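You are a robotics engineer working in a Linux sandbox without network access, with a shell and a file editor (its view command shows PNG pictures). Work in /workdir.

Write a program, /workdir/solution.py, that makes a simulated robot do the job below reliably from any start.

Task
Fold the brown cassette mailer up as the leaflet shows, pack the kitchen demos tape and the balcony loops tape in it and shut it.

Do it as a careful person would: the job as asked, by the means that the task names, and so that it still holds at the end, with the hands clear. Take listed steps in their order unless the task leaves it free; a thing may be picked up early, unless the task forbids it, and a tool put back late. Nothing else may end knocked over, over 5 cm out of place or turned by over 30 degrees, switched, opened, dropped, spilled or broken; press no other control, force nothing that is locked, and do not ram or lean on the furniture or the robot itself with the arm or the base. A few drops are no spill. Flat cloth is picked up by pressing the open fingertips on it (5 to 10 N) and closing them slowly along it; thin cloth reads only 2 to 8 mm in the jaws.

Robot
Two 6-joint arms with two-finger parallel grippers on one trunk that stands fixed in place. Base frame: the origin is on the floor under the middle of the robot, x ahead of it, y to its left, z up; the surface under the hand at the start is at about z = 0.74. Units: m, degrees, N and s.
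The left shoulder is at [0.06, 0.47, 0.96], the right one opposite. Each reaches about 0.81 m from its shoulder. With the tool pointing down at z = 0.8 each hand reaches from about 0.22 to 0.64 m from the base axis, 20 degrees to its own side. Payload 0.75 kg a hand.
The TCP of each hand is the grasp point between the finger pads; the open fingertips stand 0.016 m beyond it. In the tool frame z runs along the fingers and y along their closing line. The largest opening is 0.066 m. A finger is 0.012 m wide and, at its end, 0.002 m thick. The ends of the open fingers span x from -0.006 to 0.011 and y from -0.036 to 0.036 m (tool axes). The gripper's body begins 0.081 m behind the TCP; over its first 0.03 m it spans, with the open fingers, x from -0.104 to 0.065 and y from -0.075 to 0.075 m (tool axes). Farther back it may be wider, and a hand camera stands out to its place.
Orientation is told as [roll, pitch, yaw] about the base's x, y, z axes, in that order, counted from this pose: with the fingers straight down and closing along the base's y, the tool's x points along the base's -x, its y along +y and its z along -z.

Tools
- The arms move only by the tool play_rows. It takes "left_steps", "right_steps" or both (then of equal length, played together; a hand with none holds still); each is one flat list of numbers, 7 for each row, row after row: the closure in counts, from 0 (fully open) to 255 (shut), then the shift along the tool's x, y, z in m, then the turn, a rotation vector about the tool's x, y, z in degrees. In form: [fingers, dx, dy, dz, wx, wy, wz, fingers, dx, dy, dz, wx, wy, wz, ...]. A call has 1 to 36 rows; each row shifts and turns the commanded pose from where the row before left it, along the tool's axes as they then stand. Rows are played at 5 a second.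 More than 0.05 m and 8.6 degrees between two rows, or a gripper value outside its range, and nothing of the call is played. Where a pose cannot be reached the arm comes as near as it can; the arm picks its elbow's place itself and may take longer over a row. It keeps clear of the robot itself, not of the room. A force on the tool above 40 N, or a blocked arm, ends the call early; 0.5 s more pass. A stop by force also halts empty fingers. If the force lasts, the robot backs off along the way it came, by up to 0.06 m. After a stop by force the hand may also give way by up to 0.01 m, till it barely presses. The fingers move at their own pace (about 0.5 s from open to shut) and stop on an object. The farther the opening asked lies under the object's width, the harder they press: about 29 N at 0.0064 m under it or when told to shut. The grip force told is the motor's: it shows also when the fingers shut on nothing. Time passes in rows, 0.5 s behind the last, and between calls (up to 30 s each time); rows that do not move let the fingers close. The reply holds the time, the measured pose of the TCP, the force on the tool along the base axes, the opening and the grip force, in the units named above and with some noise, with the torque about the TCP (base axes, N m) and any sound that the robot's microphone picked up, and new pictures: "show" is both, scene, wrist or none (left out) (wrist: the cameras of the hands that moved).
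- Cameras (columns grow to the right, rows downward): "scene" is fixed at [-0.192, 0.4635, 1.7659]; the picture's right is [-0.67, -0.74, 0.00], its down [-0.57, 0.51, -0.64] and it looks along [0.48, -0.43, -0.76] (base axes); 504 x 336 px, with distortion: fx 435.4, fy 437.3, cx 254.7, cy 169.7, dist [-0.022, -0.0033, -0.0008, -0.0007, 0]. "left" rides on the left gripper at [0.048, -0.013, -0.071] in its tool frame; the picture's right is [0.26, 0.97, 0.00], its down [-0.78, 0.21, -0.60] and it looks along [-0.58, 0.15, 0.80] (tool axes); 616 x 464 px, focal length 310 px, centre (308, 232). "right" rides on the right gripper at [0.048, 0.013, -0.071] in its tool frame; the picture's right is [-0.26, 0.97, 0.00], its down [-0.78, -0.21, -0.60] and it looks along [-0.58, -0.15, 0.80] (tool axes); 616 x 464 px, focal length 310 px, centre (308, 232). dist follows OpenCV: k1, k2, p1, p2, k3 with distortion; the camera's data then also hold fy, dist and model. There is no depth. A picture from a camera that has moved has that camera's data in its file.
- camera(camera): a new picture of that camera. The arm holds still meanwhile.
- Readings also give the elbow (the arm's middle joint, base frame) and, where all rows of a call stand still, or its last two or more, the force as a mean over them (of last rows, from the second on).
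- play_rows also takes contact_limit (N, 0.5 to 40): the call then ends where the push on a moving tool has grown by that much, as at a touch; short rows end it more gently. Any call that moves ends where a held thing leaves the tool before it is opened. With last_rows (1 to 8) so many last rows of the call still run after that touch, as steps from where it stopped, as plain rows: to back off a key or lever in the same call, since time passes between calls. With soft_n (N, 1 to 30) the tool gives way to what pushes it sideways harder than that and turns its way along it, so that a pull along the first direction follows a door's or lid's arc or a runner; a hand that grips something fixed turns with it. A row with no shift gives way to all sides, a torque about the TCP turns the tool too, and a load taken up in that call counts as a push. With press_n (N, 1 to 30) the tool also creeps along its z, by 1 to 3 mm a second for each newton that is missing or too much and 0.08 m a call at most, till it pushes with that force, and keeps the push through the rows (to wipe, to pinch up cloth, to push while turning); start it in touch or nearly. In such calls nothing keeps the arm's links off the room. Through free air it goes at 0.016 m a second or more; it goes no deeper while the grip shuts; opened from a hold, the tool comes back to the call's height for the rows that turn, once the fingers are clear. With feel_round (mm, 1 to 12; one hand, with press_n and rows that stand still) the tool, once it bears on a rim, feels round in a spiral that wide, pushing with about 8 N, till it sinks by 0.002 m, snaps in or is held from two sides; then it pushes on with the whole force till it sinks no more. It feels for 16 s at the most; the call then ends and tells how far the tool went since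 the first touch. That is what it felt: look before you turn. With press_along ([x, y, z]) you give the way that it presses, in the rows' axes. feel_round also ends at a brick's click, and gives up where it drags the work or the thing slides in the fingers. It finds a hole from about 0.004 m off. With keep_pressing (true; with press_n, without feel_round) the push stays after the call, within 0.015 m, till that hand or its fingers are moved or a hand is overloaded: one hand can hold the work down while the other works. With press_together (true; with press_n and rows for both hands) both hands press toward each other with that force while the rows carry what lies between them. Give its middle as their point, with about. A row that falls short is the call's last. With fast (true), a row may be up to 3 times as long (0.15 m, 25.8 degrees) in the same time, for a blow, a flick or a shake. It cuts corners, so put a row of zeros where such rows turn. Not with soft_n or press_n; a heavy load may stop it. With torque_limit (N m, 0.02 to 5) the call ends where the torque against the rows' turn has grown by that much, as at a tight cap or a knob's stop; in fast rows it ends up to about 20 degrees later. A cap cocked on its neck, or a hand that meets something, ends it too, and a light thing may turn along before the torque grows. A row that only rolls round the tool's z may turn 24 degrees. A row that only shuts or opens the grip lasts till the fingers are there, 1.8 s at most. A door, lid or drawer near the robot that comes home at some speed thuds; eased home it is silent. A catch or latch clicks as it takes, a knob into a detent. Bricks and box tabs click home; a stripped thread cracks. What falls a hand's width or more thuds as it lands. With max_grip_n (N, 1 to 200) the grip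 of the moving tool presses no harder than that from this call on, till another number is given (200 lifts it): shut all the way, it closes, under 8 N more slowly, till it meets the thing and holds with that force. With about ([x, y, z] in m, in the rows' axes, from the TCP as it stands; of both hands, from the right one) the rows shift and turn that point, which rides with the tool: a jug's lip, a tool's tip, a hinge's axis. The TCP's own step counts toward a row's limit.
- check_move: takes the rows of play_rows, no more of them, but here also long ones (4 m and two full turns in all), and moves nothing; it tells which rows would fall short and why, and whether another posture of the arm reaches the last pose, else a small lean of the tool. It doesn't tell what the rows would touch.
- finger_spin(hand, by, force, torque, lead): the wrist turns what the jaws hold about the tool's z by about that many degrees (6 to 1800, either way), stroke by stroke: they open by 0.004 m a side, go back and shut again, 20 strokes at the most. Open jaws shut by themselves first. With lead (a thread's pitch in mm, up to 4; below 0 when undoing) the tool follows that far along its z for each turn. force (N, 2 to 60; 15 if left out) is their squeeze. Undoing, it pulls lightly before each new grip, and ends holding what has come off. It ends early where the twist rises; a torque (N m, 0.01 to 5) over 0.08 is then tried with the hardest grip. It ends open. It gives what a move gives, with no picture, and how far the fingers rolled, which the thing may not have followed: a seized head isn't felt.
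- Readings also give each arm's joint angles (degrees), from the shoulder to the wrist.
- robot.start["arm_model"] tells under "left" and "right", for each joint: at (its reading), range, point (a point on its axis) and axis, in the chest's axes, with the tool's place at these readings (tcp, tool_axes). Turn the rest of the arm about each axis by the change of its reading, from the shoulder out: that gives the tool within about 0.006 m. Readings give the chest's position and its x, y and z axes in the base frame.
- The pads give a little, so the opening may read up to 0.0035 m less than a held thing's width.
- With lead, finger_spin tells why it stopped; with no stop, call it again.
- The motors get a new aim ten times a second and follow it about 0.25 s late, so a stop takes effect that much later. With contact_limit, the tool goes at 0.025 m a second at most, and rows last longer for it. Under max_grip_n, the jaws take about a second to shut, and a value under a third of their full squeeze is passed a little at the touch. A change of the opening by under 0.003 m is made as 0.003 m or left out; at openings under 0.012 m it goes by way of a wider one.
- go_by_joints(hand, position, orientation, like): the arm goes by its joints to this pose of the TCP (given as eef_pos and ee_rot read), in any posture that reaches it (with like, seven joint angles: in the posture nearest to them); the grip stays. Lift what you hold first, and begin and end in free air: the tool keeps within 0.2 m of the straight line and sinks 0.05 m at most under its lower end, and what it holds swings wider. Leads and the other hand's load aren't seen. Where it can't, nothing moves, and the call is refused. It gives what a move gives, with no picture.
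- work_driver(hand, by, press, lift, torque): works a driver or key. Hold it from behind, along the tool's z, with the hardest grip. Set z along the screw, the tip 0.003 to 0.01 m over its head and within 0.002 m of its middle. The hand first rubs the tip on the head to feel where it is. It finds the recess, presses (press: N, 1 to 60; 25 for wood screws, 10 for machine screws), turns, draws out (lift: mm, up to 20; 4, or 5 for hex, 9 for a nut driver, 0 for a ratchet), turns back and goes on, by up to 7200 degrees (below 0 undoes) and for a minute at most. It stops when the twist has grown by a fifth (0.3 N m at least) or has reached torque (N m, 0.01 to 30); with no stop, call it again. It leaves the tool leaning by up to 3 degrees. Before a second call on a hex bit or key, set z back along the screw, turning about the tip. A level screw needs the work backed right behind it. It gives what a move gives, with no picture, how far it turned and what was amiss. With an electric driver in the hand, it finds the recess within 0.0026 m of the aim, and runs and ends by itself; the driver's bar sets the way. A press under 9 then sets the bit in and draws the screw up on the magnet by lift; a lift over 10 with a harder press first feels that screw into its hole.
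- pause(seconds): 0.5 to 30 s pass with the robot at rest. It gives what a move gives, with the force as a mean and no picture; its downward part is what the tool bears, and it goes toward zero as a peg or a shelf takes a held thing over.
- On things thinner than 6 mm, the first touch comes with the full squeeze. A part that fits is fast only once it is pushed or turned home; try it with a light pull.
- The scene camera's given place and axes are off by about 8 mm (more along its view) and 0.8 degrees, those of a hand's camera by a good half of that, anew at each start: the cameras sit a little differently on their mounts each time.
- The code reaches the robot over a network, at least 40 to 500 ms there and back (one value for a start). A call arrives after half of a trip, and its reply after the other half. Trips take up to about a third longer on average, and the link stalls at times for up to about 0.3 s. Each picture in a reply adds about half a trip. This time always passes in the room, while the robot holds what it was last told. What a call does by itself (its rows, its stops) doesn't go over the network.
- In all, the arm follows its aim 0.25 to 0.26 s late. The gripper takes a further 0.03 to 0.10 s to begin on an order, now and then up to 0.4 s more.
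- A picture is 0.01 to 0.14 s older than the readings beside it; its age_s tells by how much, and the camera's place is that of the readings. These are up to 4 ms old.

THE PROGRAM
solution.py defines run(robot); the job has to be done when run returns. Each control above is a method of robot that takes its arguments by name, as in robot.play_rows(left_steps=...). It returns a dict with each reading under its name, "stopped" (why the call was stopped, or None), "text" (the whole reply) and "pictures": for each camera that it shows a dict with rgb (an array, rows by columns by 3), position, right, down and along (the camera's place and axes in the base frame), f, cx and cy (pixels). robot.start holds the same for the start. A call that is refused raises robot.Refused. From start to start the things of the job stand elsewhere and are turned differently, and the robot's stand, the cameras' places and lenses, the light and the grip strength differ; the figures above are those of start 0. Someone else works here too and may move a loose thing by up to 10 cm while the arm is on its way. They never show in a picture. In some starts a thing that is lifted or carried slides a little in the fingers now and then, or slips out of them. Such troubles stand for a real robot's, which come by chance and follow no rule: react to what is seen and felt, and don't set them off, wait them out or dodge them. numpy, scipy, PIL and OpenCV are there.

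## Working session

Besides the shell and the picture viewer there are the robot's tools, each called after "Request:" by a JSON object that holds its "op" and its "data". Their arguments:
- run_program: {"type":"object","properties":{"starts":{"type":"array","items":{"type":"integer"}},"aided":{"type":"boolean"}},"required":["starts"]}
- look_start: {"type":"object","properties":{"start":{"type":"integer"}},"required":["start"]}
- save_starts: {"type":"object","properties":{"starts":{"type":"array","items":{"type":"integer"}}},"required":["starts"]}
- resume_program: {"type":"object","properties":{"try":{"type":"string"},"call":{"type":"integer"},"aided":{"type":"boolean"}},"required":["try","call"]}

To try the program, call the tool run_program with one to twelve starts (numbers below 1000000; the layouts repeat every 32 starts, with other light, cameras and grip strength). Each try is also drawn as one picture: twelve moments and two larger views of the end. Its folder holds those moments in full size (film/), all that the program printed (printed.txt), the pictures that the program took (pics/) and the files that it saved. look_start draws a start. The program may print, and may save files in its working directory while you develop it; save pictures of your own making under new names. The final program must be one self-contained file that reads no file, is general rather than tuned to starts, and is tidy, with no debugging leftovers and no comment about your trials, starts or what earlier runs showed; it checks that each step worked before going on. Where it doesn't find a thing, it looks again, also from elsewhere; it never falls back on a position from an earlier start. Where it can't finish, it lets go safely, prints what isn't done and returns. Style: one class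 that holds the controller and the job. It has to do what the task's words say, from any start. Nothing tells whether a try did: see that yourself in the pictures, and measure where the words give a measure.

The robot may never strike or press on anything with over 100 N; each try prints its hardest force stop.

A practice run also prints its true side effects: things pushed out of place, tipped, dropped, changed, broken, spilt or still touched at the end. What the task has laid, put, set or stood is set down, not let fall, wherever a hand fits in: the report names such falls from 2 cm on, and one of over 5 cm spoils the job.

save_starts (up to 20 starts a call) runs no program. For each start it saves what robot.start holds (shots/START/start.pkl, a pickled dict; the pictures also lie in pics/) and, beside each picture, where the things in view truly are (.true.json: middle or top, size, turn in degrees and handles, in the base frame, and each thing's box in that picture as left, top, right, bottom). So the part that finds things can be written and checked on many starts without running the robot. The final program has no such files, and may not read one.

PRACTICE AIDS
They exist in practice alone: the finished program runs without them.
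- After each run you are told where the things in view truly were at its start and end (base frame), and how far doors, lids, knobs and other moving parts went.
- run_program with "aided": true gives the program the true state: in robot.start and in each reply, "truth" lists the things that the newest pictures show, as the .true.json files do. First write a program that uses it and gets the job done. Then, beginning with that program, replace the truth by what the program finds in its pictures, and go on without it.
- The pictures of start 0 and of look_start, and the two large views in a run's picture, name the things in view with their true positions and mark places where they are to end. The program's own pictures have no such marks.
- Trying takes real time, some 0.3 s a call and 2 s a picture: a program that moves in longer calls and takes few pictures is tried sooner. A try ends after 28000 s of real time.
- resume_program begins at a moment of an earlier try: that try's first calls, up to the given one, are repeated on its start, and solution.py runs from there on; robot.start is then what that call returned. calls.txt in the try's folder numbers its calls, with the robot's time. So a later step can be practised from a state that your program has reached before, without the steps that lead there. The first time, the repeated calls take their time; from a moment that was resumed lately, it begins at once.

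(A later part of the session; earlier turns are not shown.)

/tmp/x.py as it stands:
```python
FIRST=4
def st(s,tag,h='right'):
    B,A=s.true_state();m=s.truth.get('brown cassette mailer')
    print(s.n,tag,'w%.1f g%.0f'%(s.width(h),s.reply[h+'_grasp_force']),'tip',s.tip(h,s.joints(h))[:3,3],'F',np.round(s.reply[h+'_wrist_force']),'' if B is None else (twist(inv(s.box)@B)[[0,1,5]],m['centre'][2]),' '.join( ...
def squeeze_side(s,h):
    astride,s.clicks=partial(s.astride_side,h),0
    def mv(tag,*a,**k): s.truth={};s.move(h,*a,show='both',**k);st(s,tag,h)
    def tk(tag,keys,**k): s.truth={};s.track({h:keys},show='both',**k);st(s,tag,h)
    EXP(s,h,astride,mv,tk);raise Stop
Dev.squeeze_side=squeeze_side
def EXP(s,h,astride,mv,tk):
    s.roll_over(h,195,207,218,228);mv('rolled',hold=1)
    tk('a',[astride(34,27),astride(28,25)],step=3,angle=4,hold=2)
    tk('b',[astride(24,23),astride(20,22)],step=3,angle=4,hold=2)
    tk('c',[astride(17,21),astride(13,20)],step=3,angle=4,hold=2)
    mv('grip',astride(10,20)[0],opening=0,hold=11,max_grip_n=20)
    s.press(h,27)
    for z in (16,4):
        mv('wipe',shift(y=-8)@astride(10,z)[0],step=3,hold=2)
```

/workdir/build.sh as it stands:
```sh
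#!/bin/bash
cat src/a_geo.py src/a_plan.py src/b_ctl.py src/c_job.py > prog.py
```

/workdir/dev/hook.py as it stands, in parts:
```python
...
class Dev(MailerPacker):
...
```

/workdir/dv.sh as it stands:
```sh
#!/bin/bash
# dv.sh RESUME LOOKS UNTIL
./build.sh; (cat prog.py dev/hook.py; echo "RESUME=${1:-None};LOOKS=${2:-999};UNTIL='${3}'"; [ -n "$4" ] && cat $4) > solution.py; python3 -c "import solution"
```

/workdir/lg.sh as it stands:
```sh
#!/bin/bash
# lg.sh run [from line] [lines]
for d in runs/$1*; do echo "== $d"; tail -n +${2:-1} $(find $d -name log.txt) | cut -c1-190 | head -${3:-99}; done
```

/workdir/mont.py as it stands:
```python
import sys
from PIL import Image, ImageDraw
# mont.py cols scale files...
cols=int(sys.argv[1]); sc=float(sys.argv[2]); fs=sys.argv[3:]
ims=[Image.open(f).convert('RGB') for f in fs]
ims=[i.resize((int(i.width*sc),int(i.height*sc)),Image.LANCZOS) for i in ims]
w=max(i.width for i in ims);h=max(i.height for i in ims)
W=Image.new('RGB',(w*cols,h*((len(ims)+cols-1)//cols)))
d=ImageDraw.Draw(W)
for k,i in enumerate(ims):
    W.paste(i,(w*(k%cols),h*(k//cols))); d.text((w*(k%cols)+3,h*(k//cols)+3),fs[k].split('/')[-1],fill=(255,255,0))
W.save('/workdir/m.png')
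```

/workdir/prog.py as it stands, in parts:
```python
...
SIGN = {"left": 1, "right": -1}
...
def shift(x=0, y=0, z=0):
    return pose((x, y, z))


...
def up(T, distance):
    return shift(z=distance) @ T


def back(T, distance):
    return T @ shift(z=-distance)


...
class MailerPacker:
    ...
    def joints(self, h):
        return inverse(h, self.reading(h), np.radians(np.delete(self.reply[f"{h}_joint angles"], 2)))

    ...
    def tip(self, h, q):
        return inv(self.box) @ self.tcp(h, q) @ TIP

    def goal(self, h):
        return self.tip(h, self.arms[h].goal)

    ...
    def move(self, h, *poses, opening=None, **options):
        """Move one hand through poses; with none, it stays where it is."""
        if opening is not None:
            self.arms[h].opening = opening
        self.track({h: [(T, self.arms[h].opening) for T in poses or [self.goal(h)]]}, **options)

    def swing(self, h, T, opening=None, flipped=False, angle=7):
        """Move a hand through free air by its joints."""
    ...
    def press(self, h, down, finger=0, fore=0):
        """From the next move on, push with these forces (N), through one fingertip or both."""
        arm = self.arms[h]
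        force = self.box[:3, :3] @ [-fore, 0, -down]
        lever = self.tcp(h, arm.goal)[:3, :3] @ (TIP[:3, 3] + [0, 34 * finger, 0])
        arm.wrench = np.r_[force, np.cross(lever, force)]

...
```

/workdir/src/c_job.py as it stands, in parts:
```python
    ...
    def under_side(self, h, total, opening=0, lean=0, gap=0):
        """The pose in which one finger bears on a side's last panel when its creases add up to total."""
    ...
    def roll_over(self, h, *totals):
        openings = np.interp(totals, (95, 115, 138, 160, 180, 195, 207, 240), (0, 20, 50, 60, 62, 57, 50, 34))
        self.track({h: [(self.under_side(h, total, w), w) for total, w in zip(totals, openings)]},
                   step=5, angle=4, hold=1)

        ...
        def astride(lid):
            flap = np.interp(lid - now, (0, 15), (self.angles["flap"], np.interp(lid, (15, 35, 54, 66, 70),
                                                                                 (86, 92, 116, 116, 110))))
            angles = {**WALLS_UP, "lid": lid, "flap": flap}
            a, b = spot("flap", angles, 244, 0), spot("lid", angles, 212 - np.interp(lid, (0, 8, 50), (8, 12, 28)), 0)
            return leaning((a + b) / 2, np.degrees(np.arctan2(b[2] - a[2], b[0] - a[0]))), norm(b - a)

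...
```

```bash
cd /workdir; for d in runs/087*; do echo "== $d"; grep -hE "Setback|Stopped|squared|STOP| g[0-9]+ tip|heard|Done" $d/log.txt | grep -v "left the tool" | cut -c1-130; done
```

```text
== runs/087_start51
  squared fr=85 ba=93 lbe=78 lfe=86
302 w8.6 g19 tip [ -5.6 -76.3  26.7] F [3. 7. 0.] ro=90.0 rt=69.5 ri=110.6 fr=85.4
303 w8.7 g19 tip [ -5.8 -77.1  19.2] F [ 8. 21. 19.] ro=89.9 rt=70.7 ri=109.4 fr=85.4
  held up 15.2308 w9.4 g20 tip [ -6.6 -79.7  40.2] F [4. 6. 0.] ro=89.9 rt=70.3 ri=109.8 fr=85.3
309 w8.6 g24 tip [-11.1 -88.4  20.3] F [ 4. 18. 23.] ro=89.8 rt=73.9 ri=106.4 fr=85.3
  held up 16.3314 w9.1 g21 tip [ -5.1 -79.9  38.8] F [ 3.  3. -3.] ro=90.0 rt=69.5 ri=110.5 fr=85.3
315 w8.7 g19 tip [ -9.6 -94.8  18.4] F [ 4. 14. 22.] ro=89.7 rt=76.1 ri=104.2 fr=85.3
  held up 14.4320 w8.6 g22 tip [ -5.3 -78.7  41.8] F [ 3.  3. -2.] ro=89.8 rt=74.8 ri=105.4 fr=85.3
  321 heard click, click
321 w8.7 g19 tip [ -6.7 -85.5  18.4] F [ 1.  7. 22.] ro=89.6 rt=81.0 ri=99.4 fr=86.5
368 w18.6 g20 tip [-10.2  72.6  27.3] F [ 0. -4.  4.] lo=89.0 lt=93.5 li=68.7 ba=88.0 fr=88.3
369 w19.9 g21 tip [-9.7 72.  21.8] F [-4. -9. 34.] lo=89.0 lt=93.4 li=68.8 ba=88.1 fr=88.3
  held up 17.8374 w8.3 g22 tip [-12.   79.   42.7] F [ 2. -2.  0.] lo=90.0 lt=68.5 li=111.5 ba=87.8 fr=87.9
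  375 heard click, click
375 w8.7 g18 tip [-12.1  87.5  13.5] F [  0. -10.  24.] lo=89.6 lt=82.0 li=98.4 ba=88.9 fr=89.0
Done: both tapes are packed and the mailer is shut.
== runs/087_start56
  squared fr=87 ba=93 lbe=76 lfe=86
284 w8.3 g23 tip [ -4.6 -76.9  24.9] F [ 1.  5. -2.] ro=90.0 rt=69.7 ri=110.4 fr=86.2
285 w8.6 g24 tip [ -4.6 -77.7  23.8] F [ 6. 16. 23.] ro=89.9 rt=71.9 ri=108.2 fr=86.2
  held up 19.8290 w9.1 g20 tip [ -4.9 -77.8  41.7] F [ 3.  7. -4.] ro=90.0 rt=69.0 ri=111.0 fr=86.1
  291 heard click, click
291 w8.8 g20 tip [ -8.5 -86.1  26.9] F [ 4. 18. 25.] ro=89.6 rt=80.7 ri=99.7 fr=87.0
336 w18.5 g21 tip [-10.8  73.6  25.2] F [ 1. -3.  4.] lo=88.9 lt=90.1 li=73.5 ba=90.1 fr=88.4
  337 STOP stopped in row 8 (left hand): the force on the tool passed its limit at 40 N (th
  held up 0.0342 w8.3 g22 tip [-8.2 79.6 41.4] F [ 2. -2.  0.] lo=90.0 lt=68.6 li=111.3 ba=90.1 fr=88.4
  343 heard click, click
343 w8.8 g19 tip [-7.3 84.7 20.1] F [ -1. -10.  30.] lo=89.6 lt=83.2 li=97.2 ba=89.7 fr=89.2
Done: both tapes are packed and the mailer is shut.
== runs/087_start59
  squared fr=86 ba=93 lbe=79 lfe=87
271 w23.0 g19 tip [ -2.4 -62.4  56.3] F [ 3.  8. 14.] ro=86.7 rt=-2.5 ri=118.2 ba=81.4
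  272 STOP stopped in row 4 (right hand): the force on the tool passed its limit at 41 N (t
  held up 0.0277 w0.0 g23 tip [ -3.8 -71.6  59.9] F [ 0.  1. 17.] ro=49.6 rt=34.5 ri=82.2 ba=77.5 fr=79.7
  278 STOP stopped in row 9 (right hand): the force on the tool passed its limit at 40 N (t
  held up 0.0283 w0.0 g11 tip [ -2.4 -70.   60.1] F [ 0.  1. 15.] ro=46.8 rt=33.9 ri=83.5 ba=77.5 fr=78.8
  284 STOP stopped in row 10 (right hand): the force on the tool passed its limit at 43 N (
  held up 0.0289 w0.0 g22 tip [ -4.3 -68.5  69.9] F [ 2.  1. -1.] ro=32.2 rt=30.9 ri=79.0 ba=77.6 fr=73.6
290 w0.0 g21 tip [ -8.3 -94.4   8.6] F [1. 4. 4.] ro=0.9 rt=47.1 ri=129.4 ba=76.8 fr=73.6
  held up 4.6Setback: the right inner wall did not click home
Setback: left hand out of reach, approached as far as the arm can
  squared fr=70 ba=92 lbe=67 lfe=78
345 w1.2 g19 tip [ -5.8 -78.8  19.7] F [ 1.  3. -0.] ro=14.0 rt=22.5 ri=72.6 fr=72.5
346 w1.2 g20 tip [ -4.8 -81.4  19.1] F [ 2.  7. 29.] ro=14.0 rt=22.5 ri=72.6 fr=73.0
  held up 15.1351 w0.0 g15 tip [ -8.4 -79.4  36.8] F [ 3.  4. -2.] ro=14.1 rt=22.5 ri=72.6
352 w0.0 g15 tip [-10.6 -98.8   2. ] F [ 2.  8. 16.] ro=-0.0 rt=22.4 ri=72.4 ba=92.4
  held up -2.0357 w0.0 g6 tip [ -6.4 -76.8  39.9] F [-0. -1. -2.] ro=12.8 rt=22.3 ri=72.4
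358 w0.0 g6 tip [ -10.4 -101.5    2.1] F [ 4. 14. 15.] ro=-0.0 rt=22.3 ri=72.3 ba=92.7
  held up -1.9363 w0.0 g19 tip [ -7.8 -79.2  35.6] F [ 1.  1. -2.] ro=12.2 rt=22.2 ri=72.2
364 w0.0 g19 tip [-10.8 -96.1   1.8] F [-1.  4. 23.] ro=-0.0 rt=22.2 ri=72.2 fr=70.3
  held up -2.2Setback: the right inner wall did not click home
  squared fr=70 ba=92 lbe=66 lfe=71
395 w2.0 g20 tip [ -5.8 -79.7  17.4] F [ 4.  9. -1.] ro=1.3 rt=12.6 ri=67.7 fr=76.3
396 w2.7 g20 tip [ -2.7 -89.1   3.4] F [ 7. 12. 16.] ro=0.6 rt=12.6 ri=67.7 ba=92.6
  held up -0.6401 w2.3 g20 tip [ -7.2 -79.2  37.4] F [ 2.  2. -0.] ro=11.7 rt=12.6 ri=67.6 fr=82.0
402 w3.5 g22 tip [ -3.7 -90.   24.9] F [ 4. 11. 30.] ro=5.0 rt=12.6 ri=67.6
  held up 20.9407 w2.3 g17 tip [ -6.1 -78.5  36.7] F [ 2.  5. -0.] ro=11.9 rt=12.6 ri=67.6 fr=83.6
408 w2.7 g18 tip [ -3.6 -93.4  23.6] F [ 8. 19. 25.] ro=-0.0 rt=12.8 ri=67.6
  held up 19.6413 w0.8 g33 tip [ -5.6 -80.1  39.4] F [1. 4. 2.] ro=6.7 rt=12.8 ri=67.6 fr=85.3
  414 STOP stopped in row 16 (right hand): the force on the tool passed its limit at 43 N (
  held up 0.0Setback: the right inner wall did not click home
== runs/087_start61
  squared fr=87 ba=92 lbe=81 lfe=87
265 w8.6 g20 tip [ -5.6 -75.7  24.5] F [ 5. 12. -0.] ro=90.0 rt=69.4 ri=110.6 fr=85.8
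266 w8.9 g21 tip [ -4.8 -76.2  24.2] F [ 6. 18. 27.] ro=89.9 rt=71.0 ri=109.1 fr=85.8
  held up 20.2271 w8.9 g22 tip [ -5.2 -81.2  36.2] F [ 3.  5. -4.] ro=90.0 rt=69.4 ri=110.6 fr=85.8
  272 heard click, click
272 w8.9 g22 tip [ -7.9 -87.3  23.1] F [ 3. 15. 28.] ro=89.7 rt=80.8 ri=99.6 fr=87.4
319 w17.5 g19 tip [-10.2  72.6  27.3] F [ 1. -6.  7.] lo=88.9 lt=88.9 li=75.3 ba=90.0 fr=88.4
  320 STOP stopped in row 6 (left hand): the force on the tool passed its limit at 41 N (th
  held up 0.0Setback: the left inner wall did not click home
375 w8.4 g19 tip [-10.   77.2  23.2] F [ 2. -3.  4.] lo=89.9 lt=71.0 li=109.1 ba=89.9 fr=88.6
  376 heard click, click
376 w8.6 g19 tip [-9.9 79.1 15.5] F [-2. -6. 28.] lo=89.6 lt=83.6 li=96.9 ba=89.6 fr=89.0
Done: both tapes are packed and the mailer is shut.
== runs/087_start62
  squared fr=87 ba=93 lbe=81 lfe=86
302 w8.4 g23 tip [ -3.5 -76.1  30. ] F [5. 9. 0.] ro=90.3 rt=62.7 ri=117.1 fr=86.6
303 w8.7 g24 tip [ -3.2 -76.8  28.4] F [ 5. 13. 28.] ro=90.0 rt=69.3 ri=110.7 fr=86.6
  held up 24.4308 w9.2 g19 tip [ -6.  -77.2  43.3] F [ 4.  8. -3.] ro=89.9 rt=70.6 ri=109.5 fr=85.9
309 w9.1 g20 tip [ -9.4 -85.   25.3] F [ 4. 17. 23.] ro=89.7 rt=77.6 ri=102.7 fr=85.9
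  held up 21.3314 w9.0 g21 tip [ -5.5 -78.9  44. ] F [ 0. -1. -3.] ro=90.1 rt=67.4 ri=112.5 fr=85.6
315 w8.9 g20 tip [ -8.4 -89.1  26.8] F [ 5. 19. 24.] ro=89.7 rt=79.1 ri=101.3 fr=85.6
  held up 22.8  316 heard click, click
361 w18.3 g19 tip [-10.2  72.3  25.9] F [-0. -6.  9.] lo=88.9 lt=90.5 li=73.0 ba=89.8 fr=88.3
  362 STOP stopped in row 7 (left hand): the force on the tool passed its limit at 41 N (th
  held up 0.0367 w8.6 g22 tip [-9.8 78.7 40.4] F [-0. -2. -1.] lo=89.7 lt=78.5 li=101.8 ba=89.8 fr=87.9
  368 heard click, click
368 w8.8 g19 tip [-8.9 86.8 16.6] F [ -1. -10.  25.] lo=89.6 lt=83.6 li=96.9 ba=89.8 fr=89.2
Setback: the left hand does not hold the tuck flap: it is 0.0 mm open
Setback: the left hand does not hold the tuck flap: it is 0.0 mm open
Done: both tapes are packed and the mailer is shut.
== runs/087_start63
  squared fr=85 ba=92 lbe=78 lfe=88
277 w18.0 g19 tip [ -6.  -75.9  27.6] F [ 4. 10.  1.] ro=88.9 rt=90.7 ri=72.7 fr=85.6
278 w17.7 g18 tip [ -5.4 -76.2  26.3] F [ 5. 17. 28.] ro=88.9 rt=88.9 ri=75.4 fr=85.6
  held up 22.3Setback: the right inner wall did not click home
  squared fr=78 ba=93 lbe=64 lfe=88
307 w28.2 g19 tip [ -4.9 -60.5  54.7] F [ 2. 12. 15.] ro=90.9 rt=-6.5 ri=117.4 fr=86.1
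  308 STOP stopped in row 4 (right hand): the force on the tool passed its limit at 42 N (t
  held up 0.0313 w10.5 g16 tip [ -3.2 -73.4  48.2] F [-1. -3.  5.] ro=90.3 rt=42.2 ri=122.9 fr=85.2
314 w8.3 g18 tip [ -5.8 -88.5  18.2] F [ 2.  8. 21.] ro=90.4 rt=58.6 ri=120.9 fr=85.3
  held up 14.2319 w8.5 g16 tip [ -4.6 -76.5  42.3] F [-0. -0. -5.] ro=90.4 rt=59.2 ri=120.3 fr=85.2
320 w8.5 g16 tip [ -7.9 -94.6  16.1] F [ 4. 13. 18.] ro=90.3 rt=61.9 ri=117.8 fr=85.2
  held up 12.1325 w8.5 g22 tip [ -5.6 -76.5  41.1] F [1. 0. 0.] ro=90.4 rt=59.1 ri=120.4 fr=85.1
326 w8.4 g18 tip [ -8.5 -88.1   9.9] F [ 0. 10. 21.] ro=90.3 rt=61.9 ri=117.7 fr=85.1
  held up 5.9Setback: the right inner wall did not click home
  squared fr=85 ba=93 lbe=63 lfe=77
370 w8.3 g21 tip [ -5.3 -80.4  17.2] F [ 4. 10. -1.] ro=90.4 rt=59.4 ri=120.1 ba=80.4 fr=85.3
371 w8.3 g22 tip [ -4.8 -82.1  15.3] F [ 5. 14. 24.] ro=90.3 rt=61.8 ri=117.9 ba=80.5 fr=85.3
  held up 11.3376 w8.5 g19 tip [ -5.9 -80.2  35.8] F [ 4.  8. -1.] ro=90.4 rt=60.1 ri=119.5 ba=80.6 fr=85.3
377 w8.5 g19 tip [ -9.6 -90.5  13.5] F [ 5. 17. 20.] ro=90.3 rt=63.0 ri=116.7 ba=80.7 fr=85.3
  held up 9.5382 w8.4 g21 tip [ -5.9 -79.9  34.5] F [ 5.  9. -2.] ro=90.4 rt=60.0 ri=119.5 ba=80.7 fr=85.3
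383 w8.3 g21 tip [-10.2 -96.1  15.6] F [ 2. 14. 23.] ro=90.3 rt=62.9 ri=116.9 ba=80.8 fr=85.3
  held up 11.6388 w8.4 g22 tip [ -6.9 -81.8  35.3] F [ 1.  0. -4.] ro=90.4 rt=60.2 ri=119.4 ba=80.8 fr=85.3
389 w8.4 g18 tip [ -9.5 -91.5   7.8] F [ 2.  8. 21.] ro=90.3 rt=62.7 ri=117.0 ba=80.8 fr=85.3
  held up 3.8Setback: the right inner wall did not click home
  squared fr=82 ba=92 lbe=62 lfe=71
416 w8.3 g20 tip [ -5.1 -80.3  17.7] F [4. 8. 0.] ro=90.4 rt=59.3 ri=120.2 fr=82.1
417 w8.3 g20 tip [ -4.7 -81.   15.2] F [ 5. 13. 22.] ro=90.3 rt=62.0 ri=117.7 fr=82.1
  held up 11.2422 w8.9 g19 tip [ -6.3 -80.4  35.7] F [3. 4. 0.] ro=90.4 rt=60.3 ri=119.3 fr=82.1
423 w8.4 g18 tip [-10.2 -92.1  15.2] F [ 4. 14. 21.] ro=90.3 rt=62.9 ri=116.8 fr=82.1
  held up 11.2428 w8.9 g20 tip [ -6.6 -80.5  35. ] F [5. 8. 0.] ro=90.4 rt=60.3 ri=119.3 fr=82.1
429 w8.4 g19 tip [-10.8 -96.4  14.7] F [ 2. 14. 21.] ro=90.2 rt=63.4 ri=116.3 fr=82.1
  held up 10.7434 w8.3 g22 tip [ -6.8 -80.7  34.7] F [2. 3. 0.] ro=90.4 rt=60.5 ri=119.1 fr=82.1
435 w8.4 g18 tip [-10.  -91.7   6.6] F [ 2.  9. 21.] ro=90.2 rt=63.4 ri=116.3 fr=82.1
  held up 2.6Setback: the right inner wall did not click home
== runs/087_start64
  squared fr=85 ba=93 lbe=78 lfe=86
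279 w8.4 g21 tip [ -4.5 -78.   22.7] F [ 5.  8. -3.] ro=90.1 rt=67.4 ri=112.6 fr=85.2
280 w8.4 g20 tip [ -5.4 -78.9  21.8] F [ 5. 14. 23.] ro=90.0 rt=69.7 ri=110.3 fr=85.2
  held up 17.8285 w9.0 g21 tip [ -6.1 -78.7  40.6] F [ 0. -0. -4.] ro=90.1 rt=67.1 ri=112.8 fr=85.2
286 w8.8 g21 tip [-10.9 -88.2  22. ] F [ 2. 15. 24.] ro=89.7 rt=78.3 ri=102.0 fr=85.2
  held up 18.0291 w9.0 g14 tip [ -4.8 -78.1  43.7] F [ 4.  7. -4.] ro=90.0 rt=68.4 ri=111.6 fr=85.1
292 w8.6 g15 tip [ -9.1 -98.7  15.1] F [ 4. 15. 18.] ro=89.7 rt=80.0 ri=100.4 fr=85.1
  held up 11.1  293 heard click, click
340 w19.2 g20 tip [-11.   71.5  26.6] F [ 3. -7.  5.] lo=89.0 lt=95.6 li=65.8 ba=89.4 fr=88.3
341 w20.4 g21 tip [-10.6  70.6  21.6] F [ -2. -11.  36.] lo=89.0 lt=95.5 li=66.0 ba=89.4 fr=88.3
  held up 17.6Setback: the left inner wall did not click home
375 w15.6 g13 tip [-11.5  74.4  23.4] F [ 2. -5.  6.] lo=89.0 lt=78.4 li=91.0 ba=89.3 fr=88.5
376 w15.4 g21 tip [-11.2  74.1  19. ] F [-3. -7. 36.] lo=89.0 lt=77.3 li=92.8 ba=89.3 fr=88.5
  held up 15.0381 w8.4 g21 tip [-12.9  79.2  36.9] F [ 1.  0. -0.] lo=90.0 lt=69.4 li=110.6 ba=89.3 fr=88.5
  382 heard click, click
382 w8.6 g21 tip [-12.   85.7  15.8] F [-2. -9. 30.] lo=89.6 lt=83.4 li=97.1 ba=89.3 fr=89.1
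Done: both tapes are packed and the mailer is shut.
== runs/087_start83
  338 STOP stopped in row 2 (left hand): the force on the tool passed its limit at 43 N (th
Setback: stopped in row 2 (left hand): the force on the tool passed its limit at 43 N (the readings are from after the stop); the 
```

```bash
cd /workdir; ./lg.sh 087_start83 9 20; cat > /tmp/e1.py <<'EOF'
def EXP(s,h,astride,mv,tk):
    s.press(h,10,SIGN[h])
    s.roll_over(h,195,207);mv('207',hold=0)
    s.roll_over(h,218,228);mv('228',hold=0)
    s.roll_over(h,238);mv('238',hold=0)
    tk('a',[astride(31,12),astride(27,3.5)],step=3,angle=4,hold=2)
    s.press(h,0)
    tk('b',[astride(w, 4) for w in (24, 20, 16, 12, 8, 4)] + [(astride(6, 4)[0], 0)], step=8, hold=3)
    s.move(h,opening=16,hold=2);s.move(h,astride(10,36)[0])
    mv('grip',opening=0,hold=11,max_grip_n=18)
    s.press(h,28)
    for z in (20,4):
        mv('wipe',shift(y=-8)@astride(10,z)[0],step=3,hold=2)
EOF
cat > /tmp/wp.py <<'EOF'
Dev.close_side=squeeze_side
EOF
cat dev/wp.py /tmp/wp.py /tmp/e1.py > /tmp/x.py; ./dv.sh "('081_start83',276)" 1 "" /tmp/x.py
```

```text
== runs/087_start83
158 t338 box 421,215,-8 e[-12.7   7.1   0.5] q0.92 c0 fr=-0 lfe=5/5
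174 t368 box 420,216,-6 e[-12.9   7.8   0.5] q0.92 c0 fr=-0 lfe=13/12
189 t398 box 420,216,-5 e[-12.5   7.3  -0.1] q0.92 c0 fr=-0 lfe=28/27
205 t471 box 363,196,1 e[-12.    8.    0.7] q0.88 c0 fr=85 lfe=6/4
234 t592 box 345,197,-6 e[-12.9   6.5   0.2] q0.91 c1 fr=86 ba=61 lfe=84/86 lbe=85/80
264 t720 box 350,197,-5 e[-12.    6.4   0.3] q0.94 c1 fr=86/85 ba=57/57 rfe=83/90 rbe=-1/-1
289 t805 box 352,197,-4 e[-12.    7.6   0. ] q0.95 c1 fr=86/85 ba=44/44 rfe=86/90 rbe=-1/-1
311 t887 box 354,198,-3 e[-11.9   7.4   0. ] q0.96 c1 fr=87/85 ba=25/27 rfe=90/90 rbe=-2/-2
334 t971 box 353,203,-2 e[-11.8   7.5   0.6] q0.85 c1 fr=146/81 ba=-0/17 rfe=88/90 rbe=-2/-0
  338 STOP stopped in row 2 (left hand): the force on the tool passed its limit at 43 N (th
Setback: stopped in row 2 (left hand): the force on the tool passed its limit at 43 N (the readings are from after the stop); the commanded pose is now the measured one
353 t1009 box 345,194,-16 e[-9.1  0.8 -0.8] q0.61 c3 fr=96/81 ba=-2/18 lbe=80/64 rfe=90/90 rbe=-6/-0
378 t1099 box 345,204,-6 e[-12.1   5.8  -0.3] q0.78 c1 fr=92/78 ba=-1/15 lfe=84/69 lbe=77/64 rfe=86/90 rbe=-1/-0
403 t1185 box 341,209,-6 e[-12.1   7.   -0.1] q0.73 c0 fr=93/80 ba=-0/15 lfe=84/59 lbe=74/64 rbe=84/-0
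stopped by hook
```

Request:
{"op": "resume_program", "data": {"try": "081_start83", "call": 276, "aided": true}}

```text
start 83: the program ran to its end; ended at 838 s after 26 calls; force stops 0; side effects: tape mailer right side is still touched; tape mailer right inner is still touched; tape mailer left back ear is still touched; picture: runs/088_start83/film.png
truly, at the start (base frame, m): brown cassette mailer middle [0.328, 0.07, 0.741], turned -113.0 degrees; kitchen demos tape middle [0.434, -0.173, 0.784], turned -87.0 degrees; brown cassette mailer inside top [0.331, 0.069, 0.743], turned -113.0 degrees; balcony loops tape middle [0.438, -0.253, 0.784], turned -87.0 degrees; brown cassette mailer left outer wall middle [0.371, 0.174, 0.741], turned to -0.0 degrees (shut 90.0, open 0.0); brown cassette mailer right inner wall middle [0.259, -0.092, 0.741], turned to 0.0 degrees (shut 90.0, open 0.0); brown cassette mailer left front ear middle [0.294, 0.196, 0.741], turned to -0.0 degrees (shut 90.0, open 0.0); brown cassette mailer left wall top middle [0.384, 0.204, 0.741], turned to 0.0 degrees (shut 90.0, open 0.0); brown cassette mailer front wall middle [0.253, 0.102, 0.741], turned to 0.0 degrees (shut 90.0, open 0.0); brown cassette mailer right wall top middle [0.272, -0.063, 0.741], turned to 0.0 degrees (shut 90.0, open 0.0); tape stand middle [0.436, -0.213, 0.753], turned -87.0 degrees; brown cassette mailer left back ear middle [0.441, 0.134, 0.741], turned to 0.0 degrees (shut 90.0, open 0.0); brown cassette mailer right back ear middle [0.362, -0.055, 0.741], turned to 0.0 degrees (shut 90.0, open 0.0); brown cassette mailer back wall middle [0.403, 0.039, 0.741], turned to -0.0 degrees (shut 90.0, open 0.0); brown cassette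 mailer left inner wall middle [0.396, 0.233, 0.741], turned to 0.0 degrees (shut 90.0, open 0.0); brown cassette mailer right outer wall middle [0.284, -0.033, 0.741], turned to -0.0 degrees (shut 90.0, open 0.0)
truly, at the end (base frame, m): brown cassette mailer middle [0.349, 0.105, 0.741], turned -97.0 degrees; kitchen demos tape middle [0.434, -0.173, 0.784], turned -87.0 degrees; brown cassette mailer inside top [0.353, 0.105, 0.743], turned -97.0 degrees; balcony loops tape middle [0.438, -0.253, 0.784], turned -87.0 degrees; brown cassette mailer right outer wall middle [0.338, 0.023, 0.771], turned to 90.2 degrees (shut 90.0, open 0.0); brown cassette mailer right inner wall middle [0.339, 0.029, 0.774], turned to 112.4 degrees (shut 90.0, open 0.0); brown cassette mailer right front ear middle [0.307, 0.03, 0.771], turned to 89.7 degrees (shut 90.0, open 0.0); brown cassette mailer right wall top middle [0.339, 0.026, 0.801], turned to 67.5 degrees (shut 90.0, open 0.0); brown cassette mailer left back ear middle [0.394, 0.193, 0.769], turned to 54.4 degrees (shut 90.0, open 0.0); brown cassette mailer right back ear middle [0.367, 0.022, 0.768], turned to 89.7 degrees (shut 90.0, open 0.0); brown cassette mailer left front ear middle [0.328, 0.19, 0.771], turned to 85.6 degrees (shut 90.0, open 0.0); brown cassette mailer left outer wall middle [0.364, 0.217, 0.743], turned to 2.7 degrees (shut 90.0, open 0.0); brown cassette mailer left wall top middle [0.368, 0.249, 0.744], turned to 0.9 degrees (shut 90.0, open 0.0); brown cassette mailer left lid wing middle [0.417, 0.19, 0.851], turned to 0.3 degrees (shut 90.0, open 0.0); brown cassette mailer left inner wall middle [0.372, 0.28, 0.747], turned to 0.7 degrees (shut 90.0, open 0.0); brown cassette mailer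 front wall middle [0.295, 0.112, 0.77], turned to 85.8 degrees (shut 90.0, open 0.0)
truly, parts that move: brown cassette mailer left outer wall turns from 90 (shut) to 0 (open) degrees: -0 at the start, -0 to 9.7 on the way, 2.7 at the end; brown cassette mailer right inner wall turns from 90 (shut) to 0 (open) degrees: 0 at the start, 0 to 120.8 on the way, 112.4 at the end; brown cassette mailer left front ear turns from 90 (shut) to 0 (open) degrees: -0 at the start, -0 to 85.8 on the way, 85.6 at the end; brown cassette mailer left wall top turns from 90 (shut) to 0 (open) degrees: 0 at the start, 0 to 1.2 on the way, 0.9 at the end; brown cassette mailer front wall turns from 90 (shut) to 0 (open) degrees: 0 at the start, 0 to 85.9 on the way, 85.8 at the end; brown cassette mailer right wall top turns from 90 (shut) to 0 (open) degrees: 0 at the start, 0 to 71.1 on the way, 67.5 at the end; brown cassette mailer left back ear turns from 90 (shut) to 0 (open) degrees: 0 at the start, 0 to 86.9 on the way, 54.4 at the end; brown cassette mailer right back ear turns from 90 (shut) to 0 (open) degrees: 0 at the start, 0 to 89.9 on the way, 89.7 at the end
0 setbacks; stopped by hook
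```

```bash
cd /workdir; ./lg.sh 088
```

```text
== runs/088_start83
  squared fr=86 ba=93 lbe=81 lfe=86
291 207 w50.4 g0 tip [ -5.4 -65.4  41.9] F [-2. -8.  9.] (array([14.7,  8.1, -4.3]), 0.741) ro=80.6 rt=46.5 ri=80.1 ba=91.9
293 228 w40.3 g2 tip [ -5.8 -64.   37.1] F [-1. -3. 11.] (array([14.9,  6.2, -4.3]), 0.741) ro=85.3 rt=30.9 ri=106.8 ba=91.8
295 238 w36.1 g4 tip [ -6.1 -63.   37.2] F [ 1.  0. 11.] (array([15. ,  5.2, -4.3]), 0.741) ro=85.5 rt=33.5 ri=105.4 fr=85.7
296 a w28.6 g8 tip [ -5.8 -60.5  33.1] F [-1. -0. 23.] (array([15. ,  5.2, -4.3]), 0.741) ro=87.1 rt=30.3 ri=114.6 fr=85.7
297 b w8.4 g33 tip [ -5.2 -70.4  27.1] F [ 1.  6. 13.] (array([14.1,  3.1, -3.3]), 0.741) ro=90.5 rt=58.7 ri=120.8 fr=85.9
300 grip w9.8 g18 tip [ -3.9 -82.6  35.3] F [ 0. -2. -6.] (array([ 14.4, -12.9,  -2.3]), 0.752) ro=90.2 rt=63.6 ri=116.2 fr=85.8
301 wipe w8.4 g23 tip [ -9.5 -92.8  14.7] F [ 2.  7. 16.] (array([  9. , -19.4,  -2.3]), 0.741) ro=90.2 rt=66.1 ri=113.9 fr=85.8
302 wipe w8.4 g23 tip [ -8.8 -92.7  13. ] F [-6. -9. 32.] (array([  9. , -19.4,  -2.3]), 0.741) ro=90.3 rt=67.4 ri=112.5 fr=85.8
stopped by hook
```

View /workdir/runs/087_start83/film.png

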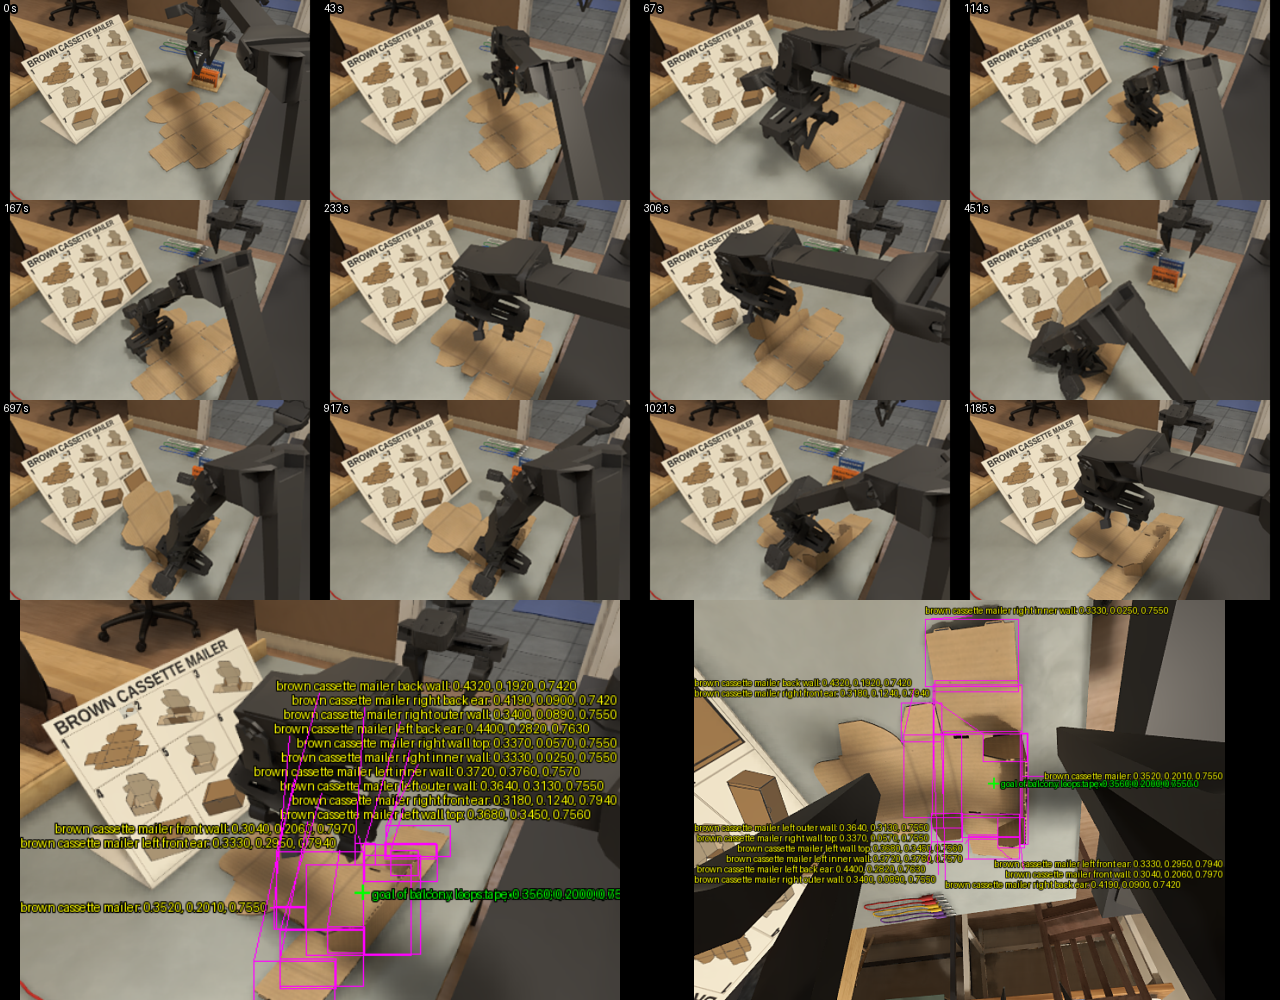

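```bash
cd /workdir; cat > /tmp/e1.py <<'EOF'
def reach_side(s,h):
    def mv(tag,*a,**k): s.truth={};s.move(h,*a,show='both',**k);st(s,tag,h);print('     left',s.tip('left',s.joints('left'))[:3,3]-s.goal('left')[:3,3],np.round(s.reply['left_wrist_force']))
    s.press('left',18);s.move('left',hold=2)
    T = s.under_side(h, 75, gap=12)
    s.swing(h, up(back(T, 40), 40), 0)
    s.move(h, back(T, 40), T, step=15);mv('start')
    for t in ((75,95,115),(138,),(160,),(180,)): s.roll_over(h,*t);mv(t[-1])
Dev.reach_side=reach_side
def EXP(s,h,astride,mv,tk):
    s.roll_over(h,195,207);mv('207',hold=0)
    s.roll_over(h,218,228);mv('228',hold=0)
    tk('a',[astride(38,20),astride(34,12)],step=3,angle=4,hold=2)
    tk('a2',[astride(27,3.5)],step=3,angle=4,hold=2)
    tk('b',[astride(w, 4) for w in (24, 20, 16, 12, 8, 4)] + [(astride(6, 4)[0], 0)], step=8, hold=3)
    s.move(h,opening=16,hold=2);s.move(h,astride(10,36)[0])
    mv('grip',opening=0,hold=11,max_grip_n=18)
    s.press(h,28)
    for z in (20,4):
        mv('wipe',shift(y=-8)@astride(10,z)[0],step=3,hold=2)
EOF
cat dev/wp.py /tmp/wp.py /tmp/e1.py > /tmp/x.py; ./dv.sh "('081_start83',276)" 1 "" /tmp/x.py
```

```text
(no output)
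```

Request:
{"op": "resume_program", "data": {"try": "081_start83", "call": 276, "aided": true}}

```text
start 83: the program ran to its end; ended at 844 s after 33 calls; force stops 0; side effects: tape mailer is still touched; tape mailer right side is still touched; tape mailer right inner is still touched; picture: runs/089_start83/film.png
truly, at the start (base frame, m): brown cassette mailer middle [0.328, 0.07, 0.741], turned -113.0 degrees; kitchen demos tape middle [0.434, -0.173, 0.784], turned -87.0 degrees; brown cassette mailer inside top [0.331, 0.069, 0.743], turned -113.0 degrees; balcony loops tape middle [0.438, -0.253, 0.784], turned -87.0 degrees; brown cassette mailer left outer wall middle [0.371, 0.174, 0.741], turned to -0.0 degrees (shut 90.0, open 0.0); brown cassette mailer right inner wall middle [0.259, -0.092, 0.741], turned to 0.0 degrees (shut 90.0, open 0.0); brown cassette mailer left front ear middle [0.294, 0.196, 0.741], turned to -0.0 degrees (shut 90.0, open 0.0); brown cassette mailer left wall top middle [0.384, 0.204, 0.741], turned to 0.0 degrees (shut 90.0, open 0.0); brown cassette mailer front wall middle [0.253, 0.102, 0.741], turned to 0.0 degrees (shut 90.0, open 0.0); brown cassette mailer right wall top middle [0.272, -0.063, 0.741], turned to 0.0 degrees (shut 90.0, open 0.0); tape stand middle [0.436, -0.213, 0.753], turned -87.0 degrees; brown cassette mailer left back ear middle [0.441, 0.134, 0.741], turned to 0.0 degrees (shut 90.0, open 0.0); brown cassette mailer right back ear middle [0.362, -0.055, 0.741], turned to 0.0 degrees (shut 90.0, open 0.0); brown cassette mailer back wall middle [0.403, 0.039, 0.741], turned to -0.0 degrees (shut 90.0, open 0.0); brown cassette mailer left inner wall middle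 [0.396, 0.233, 0.741], turned to 0.0 degrees (shut 90.0, open 0.0); brown cassette mailer right outer wall middle [0.284, -0.033, 0.741], turned to -0.0 degrees (shut 90.0, open 0.0)
truly, at the end (base frame, m): brown cassette mailer middle [0.352, 0.104, 0.741], turned -95.0 degrees; kitchen demos tape middle [0.434, -0.173, 0.784], turned -87.0 degrees; brown cassette mailer inside top [0.356, 0.103, 0.743], turned -95.0 degrees; balcony loops tape middle [0.438, -0.253, 0.784], turned -87.0 degrees; brown cassette mailer right front ear middle [0.314, 0.027, 0.771], turned to 89.8 degrees (shut 90.0, open 0.0); brown cassette mailer right outer wall middle [0.345, 0.021, 0.771], turned to 90.3 degrees (shut 90.0, open 0.0); brown cassette mailer right inner wall middle [0.345, 0.028, 0.772], turned to 100.8 degrees (shut 90.0, open 0.0); brown cassette mailer left back ear middle [0.392, 0.19, 0.769], turned to 64.0 degrees (shut 90.0, open 0.0); brown cassette mailer left outer wall middle [0.363, 0.216, 0.744], turned to 5.1 degrees (shut 90.0, open 0.0); brown cassette mailer left front ear middle [0.329, 0.188, 0.771], turned to 85.8 degrees (shut 90.0, open 0.0); brown cassette mailer right wall top middle [0.345, 0.025, 0.8], turned to 79.6 degrees (shut 90.0, open 0.0); brown cassette mailer right back ear middle [0.374, 0.021, 0.769], turned to 89.8 degrees (shut 90.0, open 0.0); brown cassette mailer left wall top middle [0.366, 0.248, 0.747], turned to 1.0 degrees (shut 90.0, open 0.0); brown cassette mailer left inner wall middle [0.369, 0.279, 0.751], turned to 0.7 degrees (shut 90.0, open 0.0); brown cassette mailer left lid wing middle [0.414, 0.192, 0.851], turned to 0.2 degrees (shut 90.0, open 0.0); brown cassette mailer front wall middle [0.298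, 0.109, 0.77], turned to 86.2 degrees (shut 90.0, open 0.0)
truly, parts that move: brown cassette mailer left outer wall turns from 90 (shut) to 0 (open) degrees: -0 at the start, -0 to 9.7 on the way, 5.1 at the end; brown cassette mailer right inner wall turns from 90 (shut) to 0 (open) degrees: 0 at the start, 0 to 111.1 on the way, 100.8 at the end; brown cassette mailer left front ear turns from 90 (shut) to 0 (open) degrees: -0 at the start, -0 to 85.9 on the way, 85.8 at the end; brown cassette mailer left wall top turns from 90 (shut) to 0 (open) degrees: 0 at the start, 0 to 1.2 on the way, 1 at the end; brown cassette mailer front wall turns from 90 (shut) to 0 (open) degrees: 0 at the start, 0 to 86.2 on the way, 86.2 at the end; brown cassette mailer right wall top turns from 90 (shut) to 0 (open) degrees: 0 at the start, 0 to 85.5 on the way, 79.6 at the end; brown cassette mailer left back ear turns from 90 (shut) to 0 (open) degrees: 0 at the start, 0 to 81.8 on the way, 64 at the end; brown cassette mailer right back ear turns from 90 (shut) to 0 (open) degrees: 0 at the start, 0 to 89.8 on the way, 89.8 at the end
0 setbacks; stopped by hook
```

```bash
cd /workdir; ./lg.sh 089; ls runs/089*/pics/*right.png | head -12 | xargs python3 mont.py 4 .6
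```

```text
== runs/089_start83
  squared fr=86 ba=93 lbe=79 lfe=86
289 start w0.0 g24 tip [  -7.1 -150.1   79.1] F [-3. -4.  1.] (array([14. , -7. , -1.3]), 0.743) ro=48.5 rt=28.9 ri=1.4 ba=92.6
     left [ 1.   1.2 -0.7] [ 3. -1. 13.]
291 115 w19.9 g0 tip [ -9.9 -91.2  95.1] F [-3. -7. -0.] (array([20. ,  4.6, -0.3]), 0.742) ro=71.3 rt=32.9 ri=2.3 ba=92.4 fr=85.6
     left [-3.2  3.  -5.9] [2. 0. 7.]
293 138 w50.4 g0 tip [ -9.8 -78.8  88.5] F [ -3. -10.   1.] (array([20. ,  4.6, -0.3]), 0.742) ro=79.6 rt=44.5 ri=6.5 ba=92.3
     left [-3.5  3.3 -5.9] [ 2.  0. 10.]
295 160 w59.9 g0 tip [ -8.6 -71.5  76.5] F [-2. -8.  3.] (array([20. ,  4.6, -0.3]), 0.741) ro=82.3 rt=54.9 ri=10.7 ba=92.2
     left [-3.7  3.  -5.9] [ 2. -0.  9.]
297 180 w62.7 g0 tip [ -6.3 -64.9  64.2] F [-2. -6.  3.] (array([20. ,  5.6, -0.3]), 0.741) ro=83.4 rt=68.3 ri=13.2 ba=92.0
     left [-3.6  2.8 -5.7] [ 1. -1. 10.]
299 207 w50.4 g0 tip [ -3.9 -61.7  47. ] F [-3. -9.  3.] (array([19. ,  5.5, -0.3]), 0.741) ro=81.5 rt=85.5 ri=25.5 fr=85.3
301 228 w40.0 g2 tip [ -4.7 -62.4  39.2] F [-2. -5.  4.] (array([19. ,  5.5, -0.3]), 0.741) ro=84.0 rt=66.1 ri=64.8 fr=85.4
302 a w34.7 g1 tip [ -5.2 -61.7  25. ] F [3. 6. 7.] (array([19. ,  4.5, -0.3]), 0.741) ro=87.1 rt=54.9 ri=94.4 ba=91.6 fr=85.4
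303 a2 w27.7 g2 tip [ -5.7 -63.3  21. ] F [ 5. 14.  2.] (array([19.2,  2.5, -0.3]), 0.741) ro=87.9 rt=55.9 ri=99.5 ba=91.6 fr=85.4
304 b w8.4 g16 tip [ -7.2 -76.3  11.5] F [-1.  0.  3.] (array([18.6, -2.6, -0.3]), 0.741) ro=90.0 rt=68.9 ri=111.1 fr=85.4
307 grip w11.8 g16 tip [ -8.8 -81.2  36.9] F [2. 8. 0.] (array([ 17.4, -11.7,  -0.3]), 0.755) ro=89.8 rt=69.7 ri=108.3 fr=85.4
308 wipe w8.4 g16 tip [-13.8 -94.4  10. ] F [ 0.  6. 13.] (array([ 12. , -20.2,  -0.3]), 0.741) ro=90.0 rt=75.7 ri=104.5 fr=85.4
  309 heard click, click
309 wipe w8.7 g17 tip [-11.8 -94.2   1.6] F [-2. -2. 23.] (array([ 12. , -20.2,  -0.3]), 0.741) ro=90.3 rt=79.5 ri=100.8 fr=85.4
stopped by hook
```

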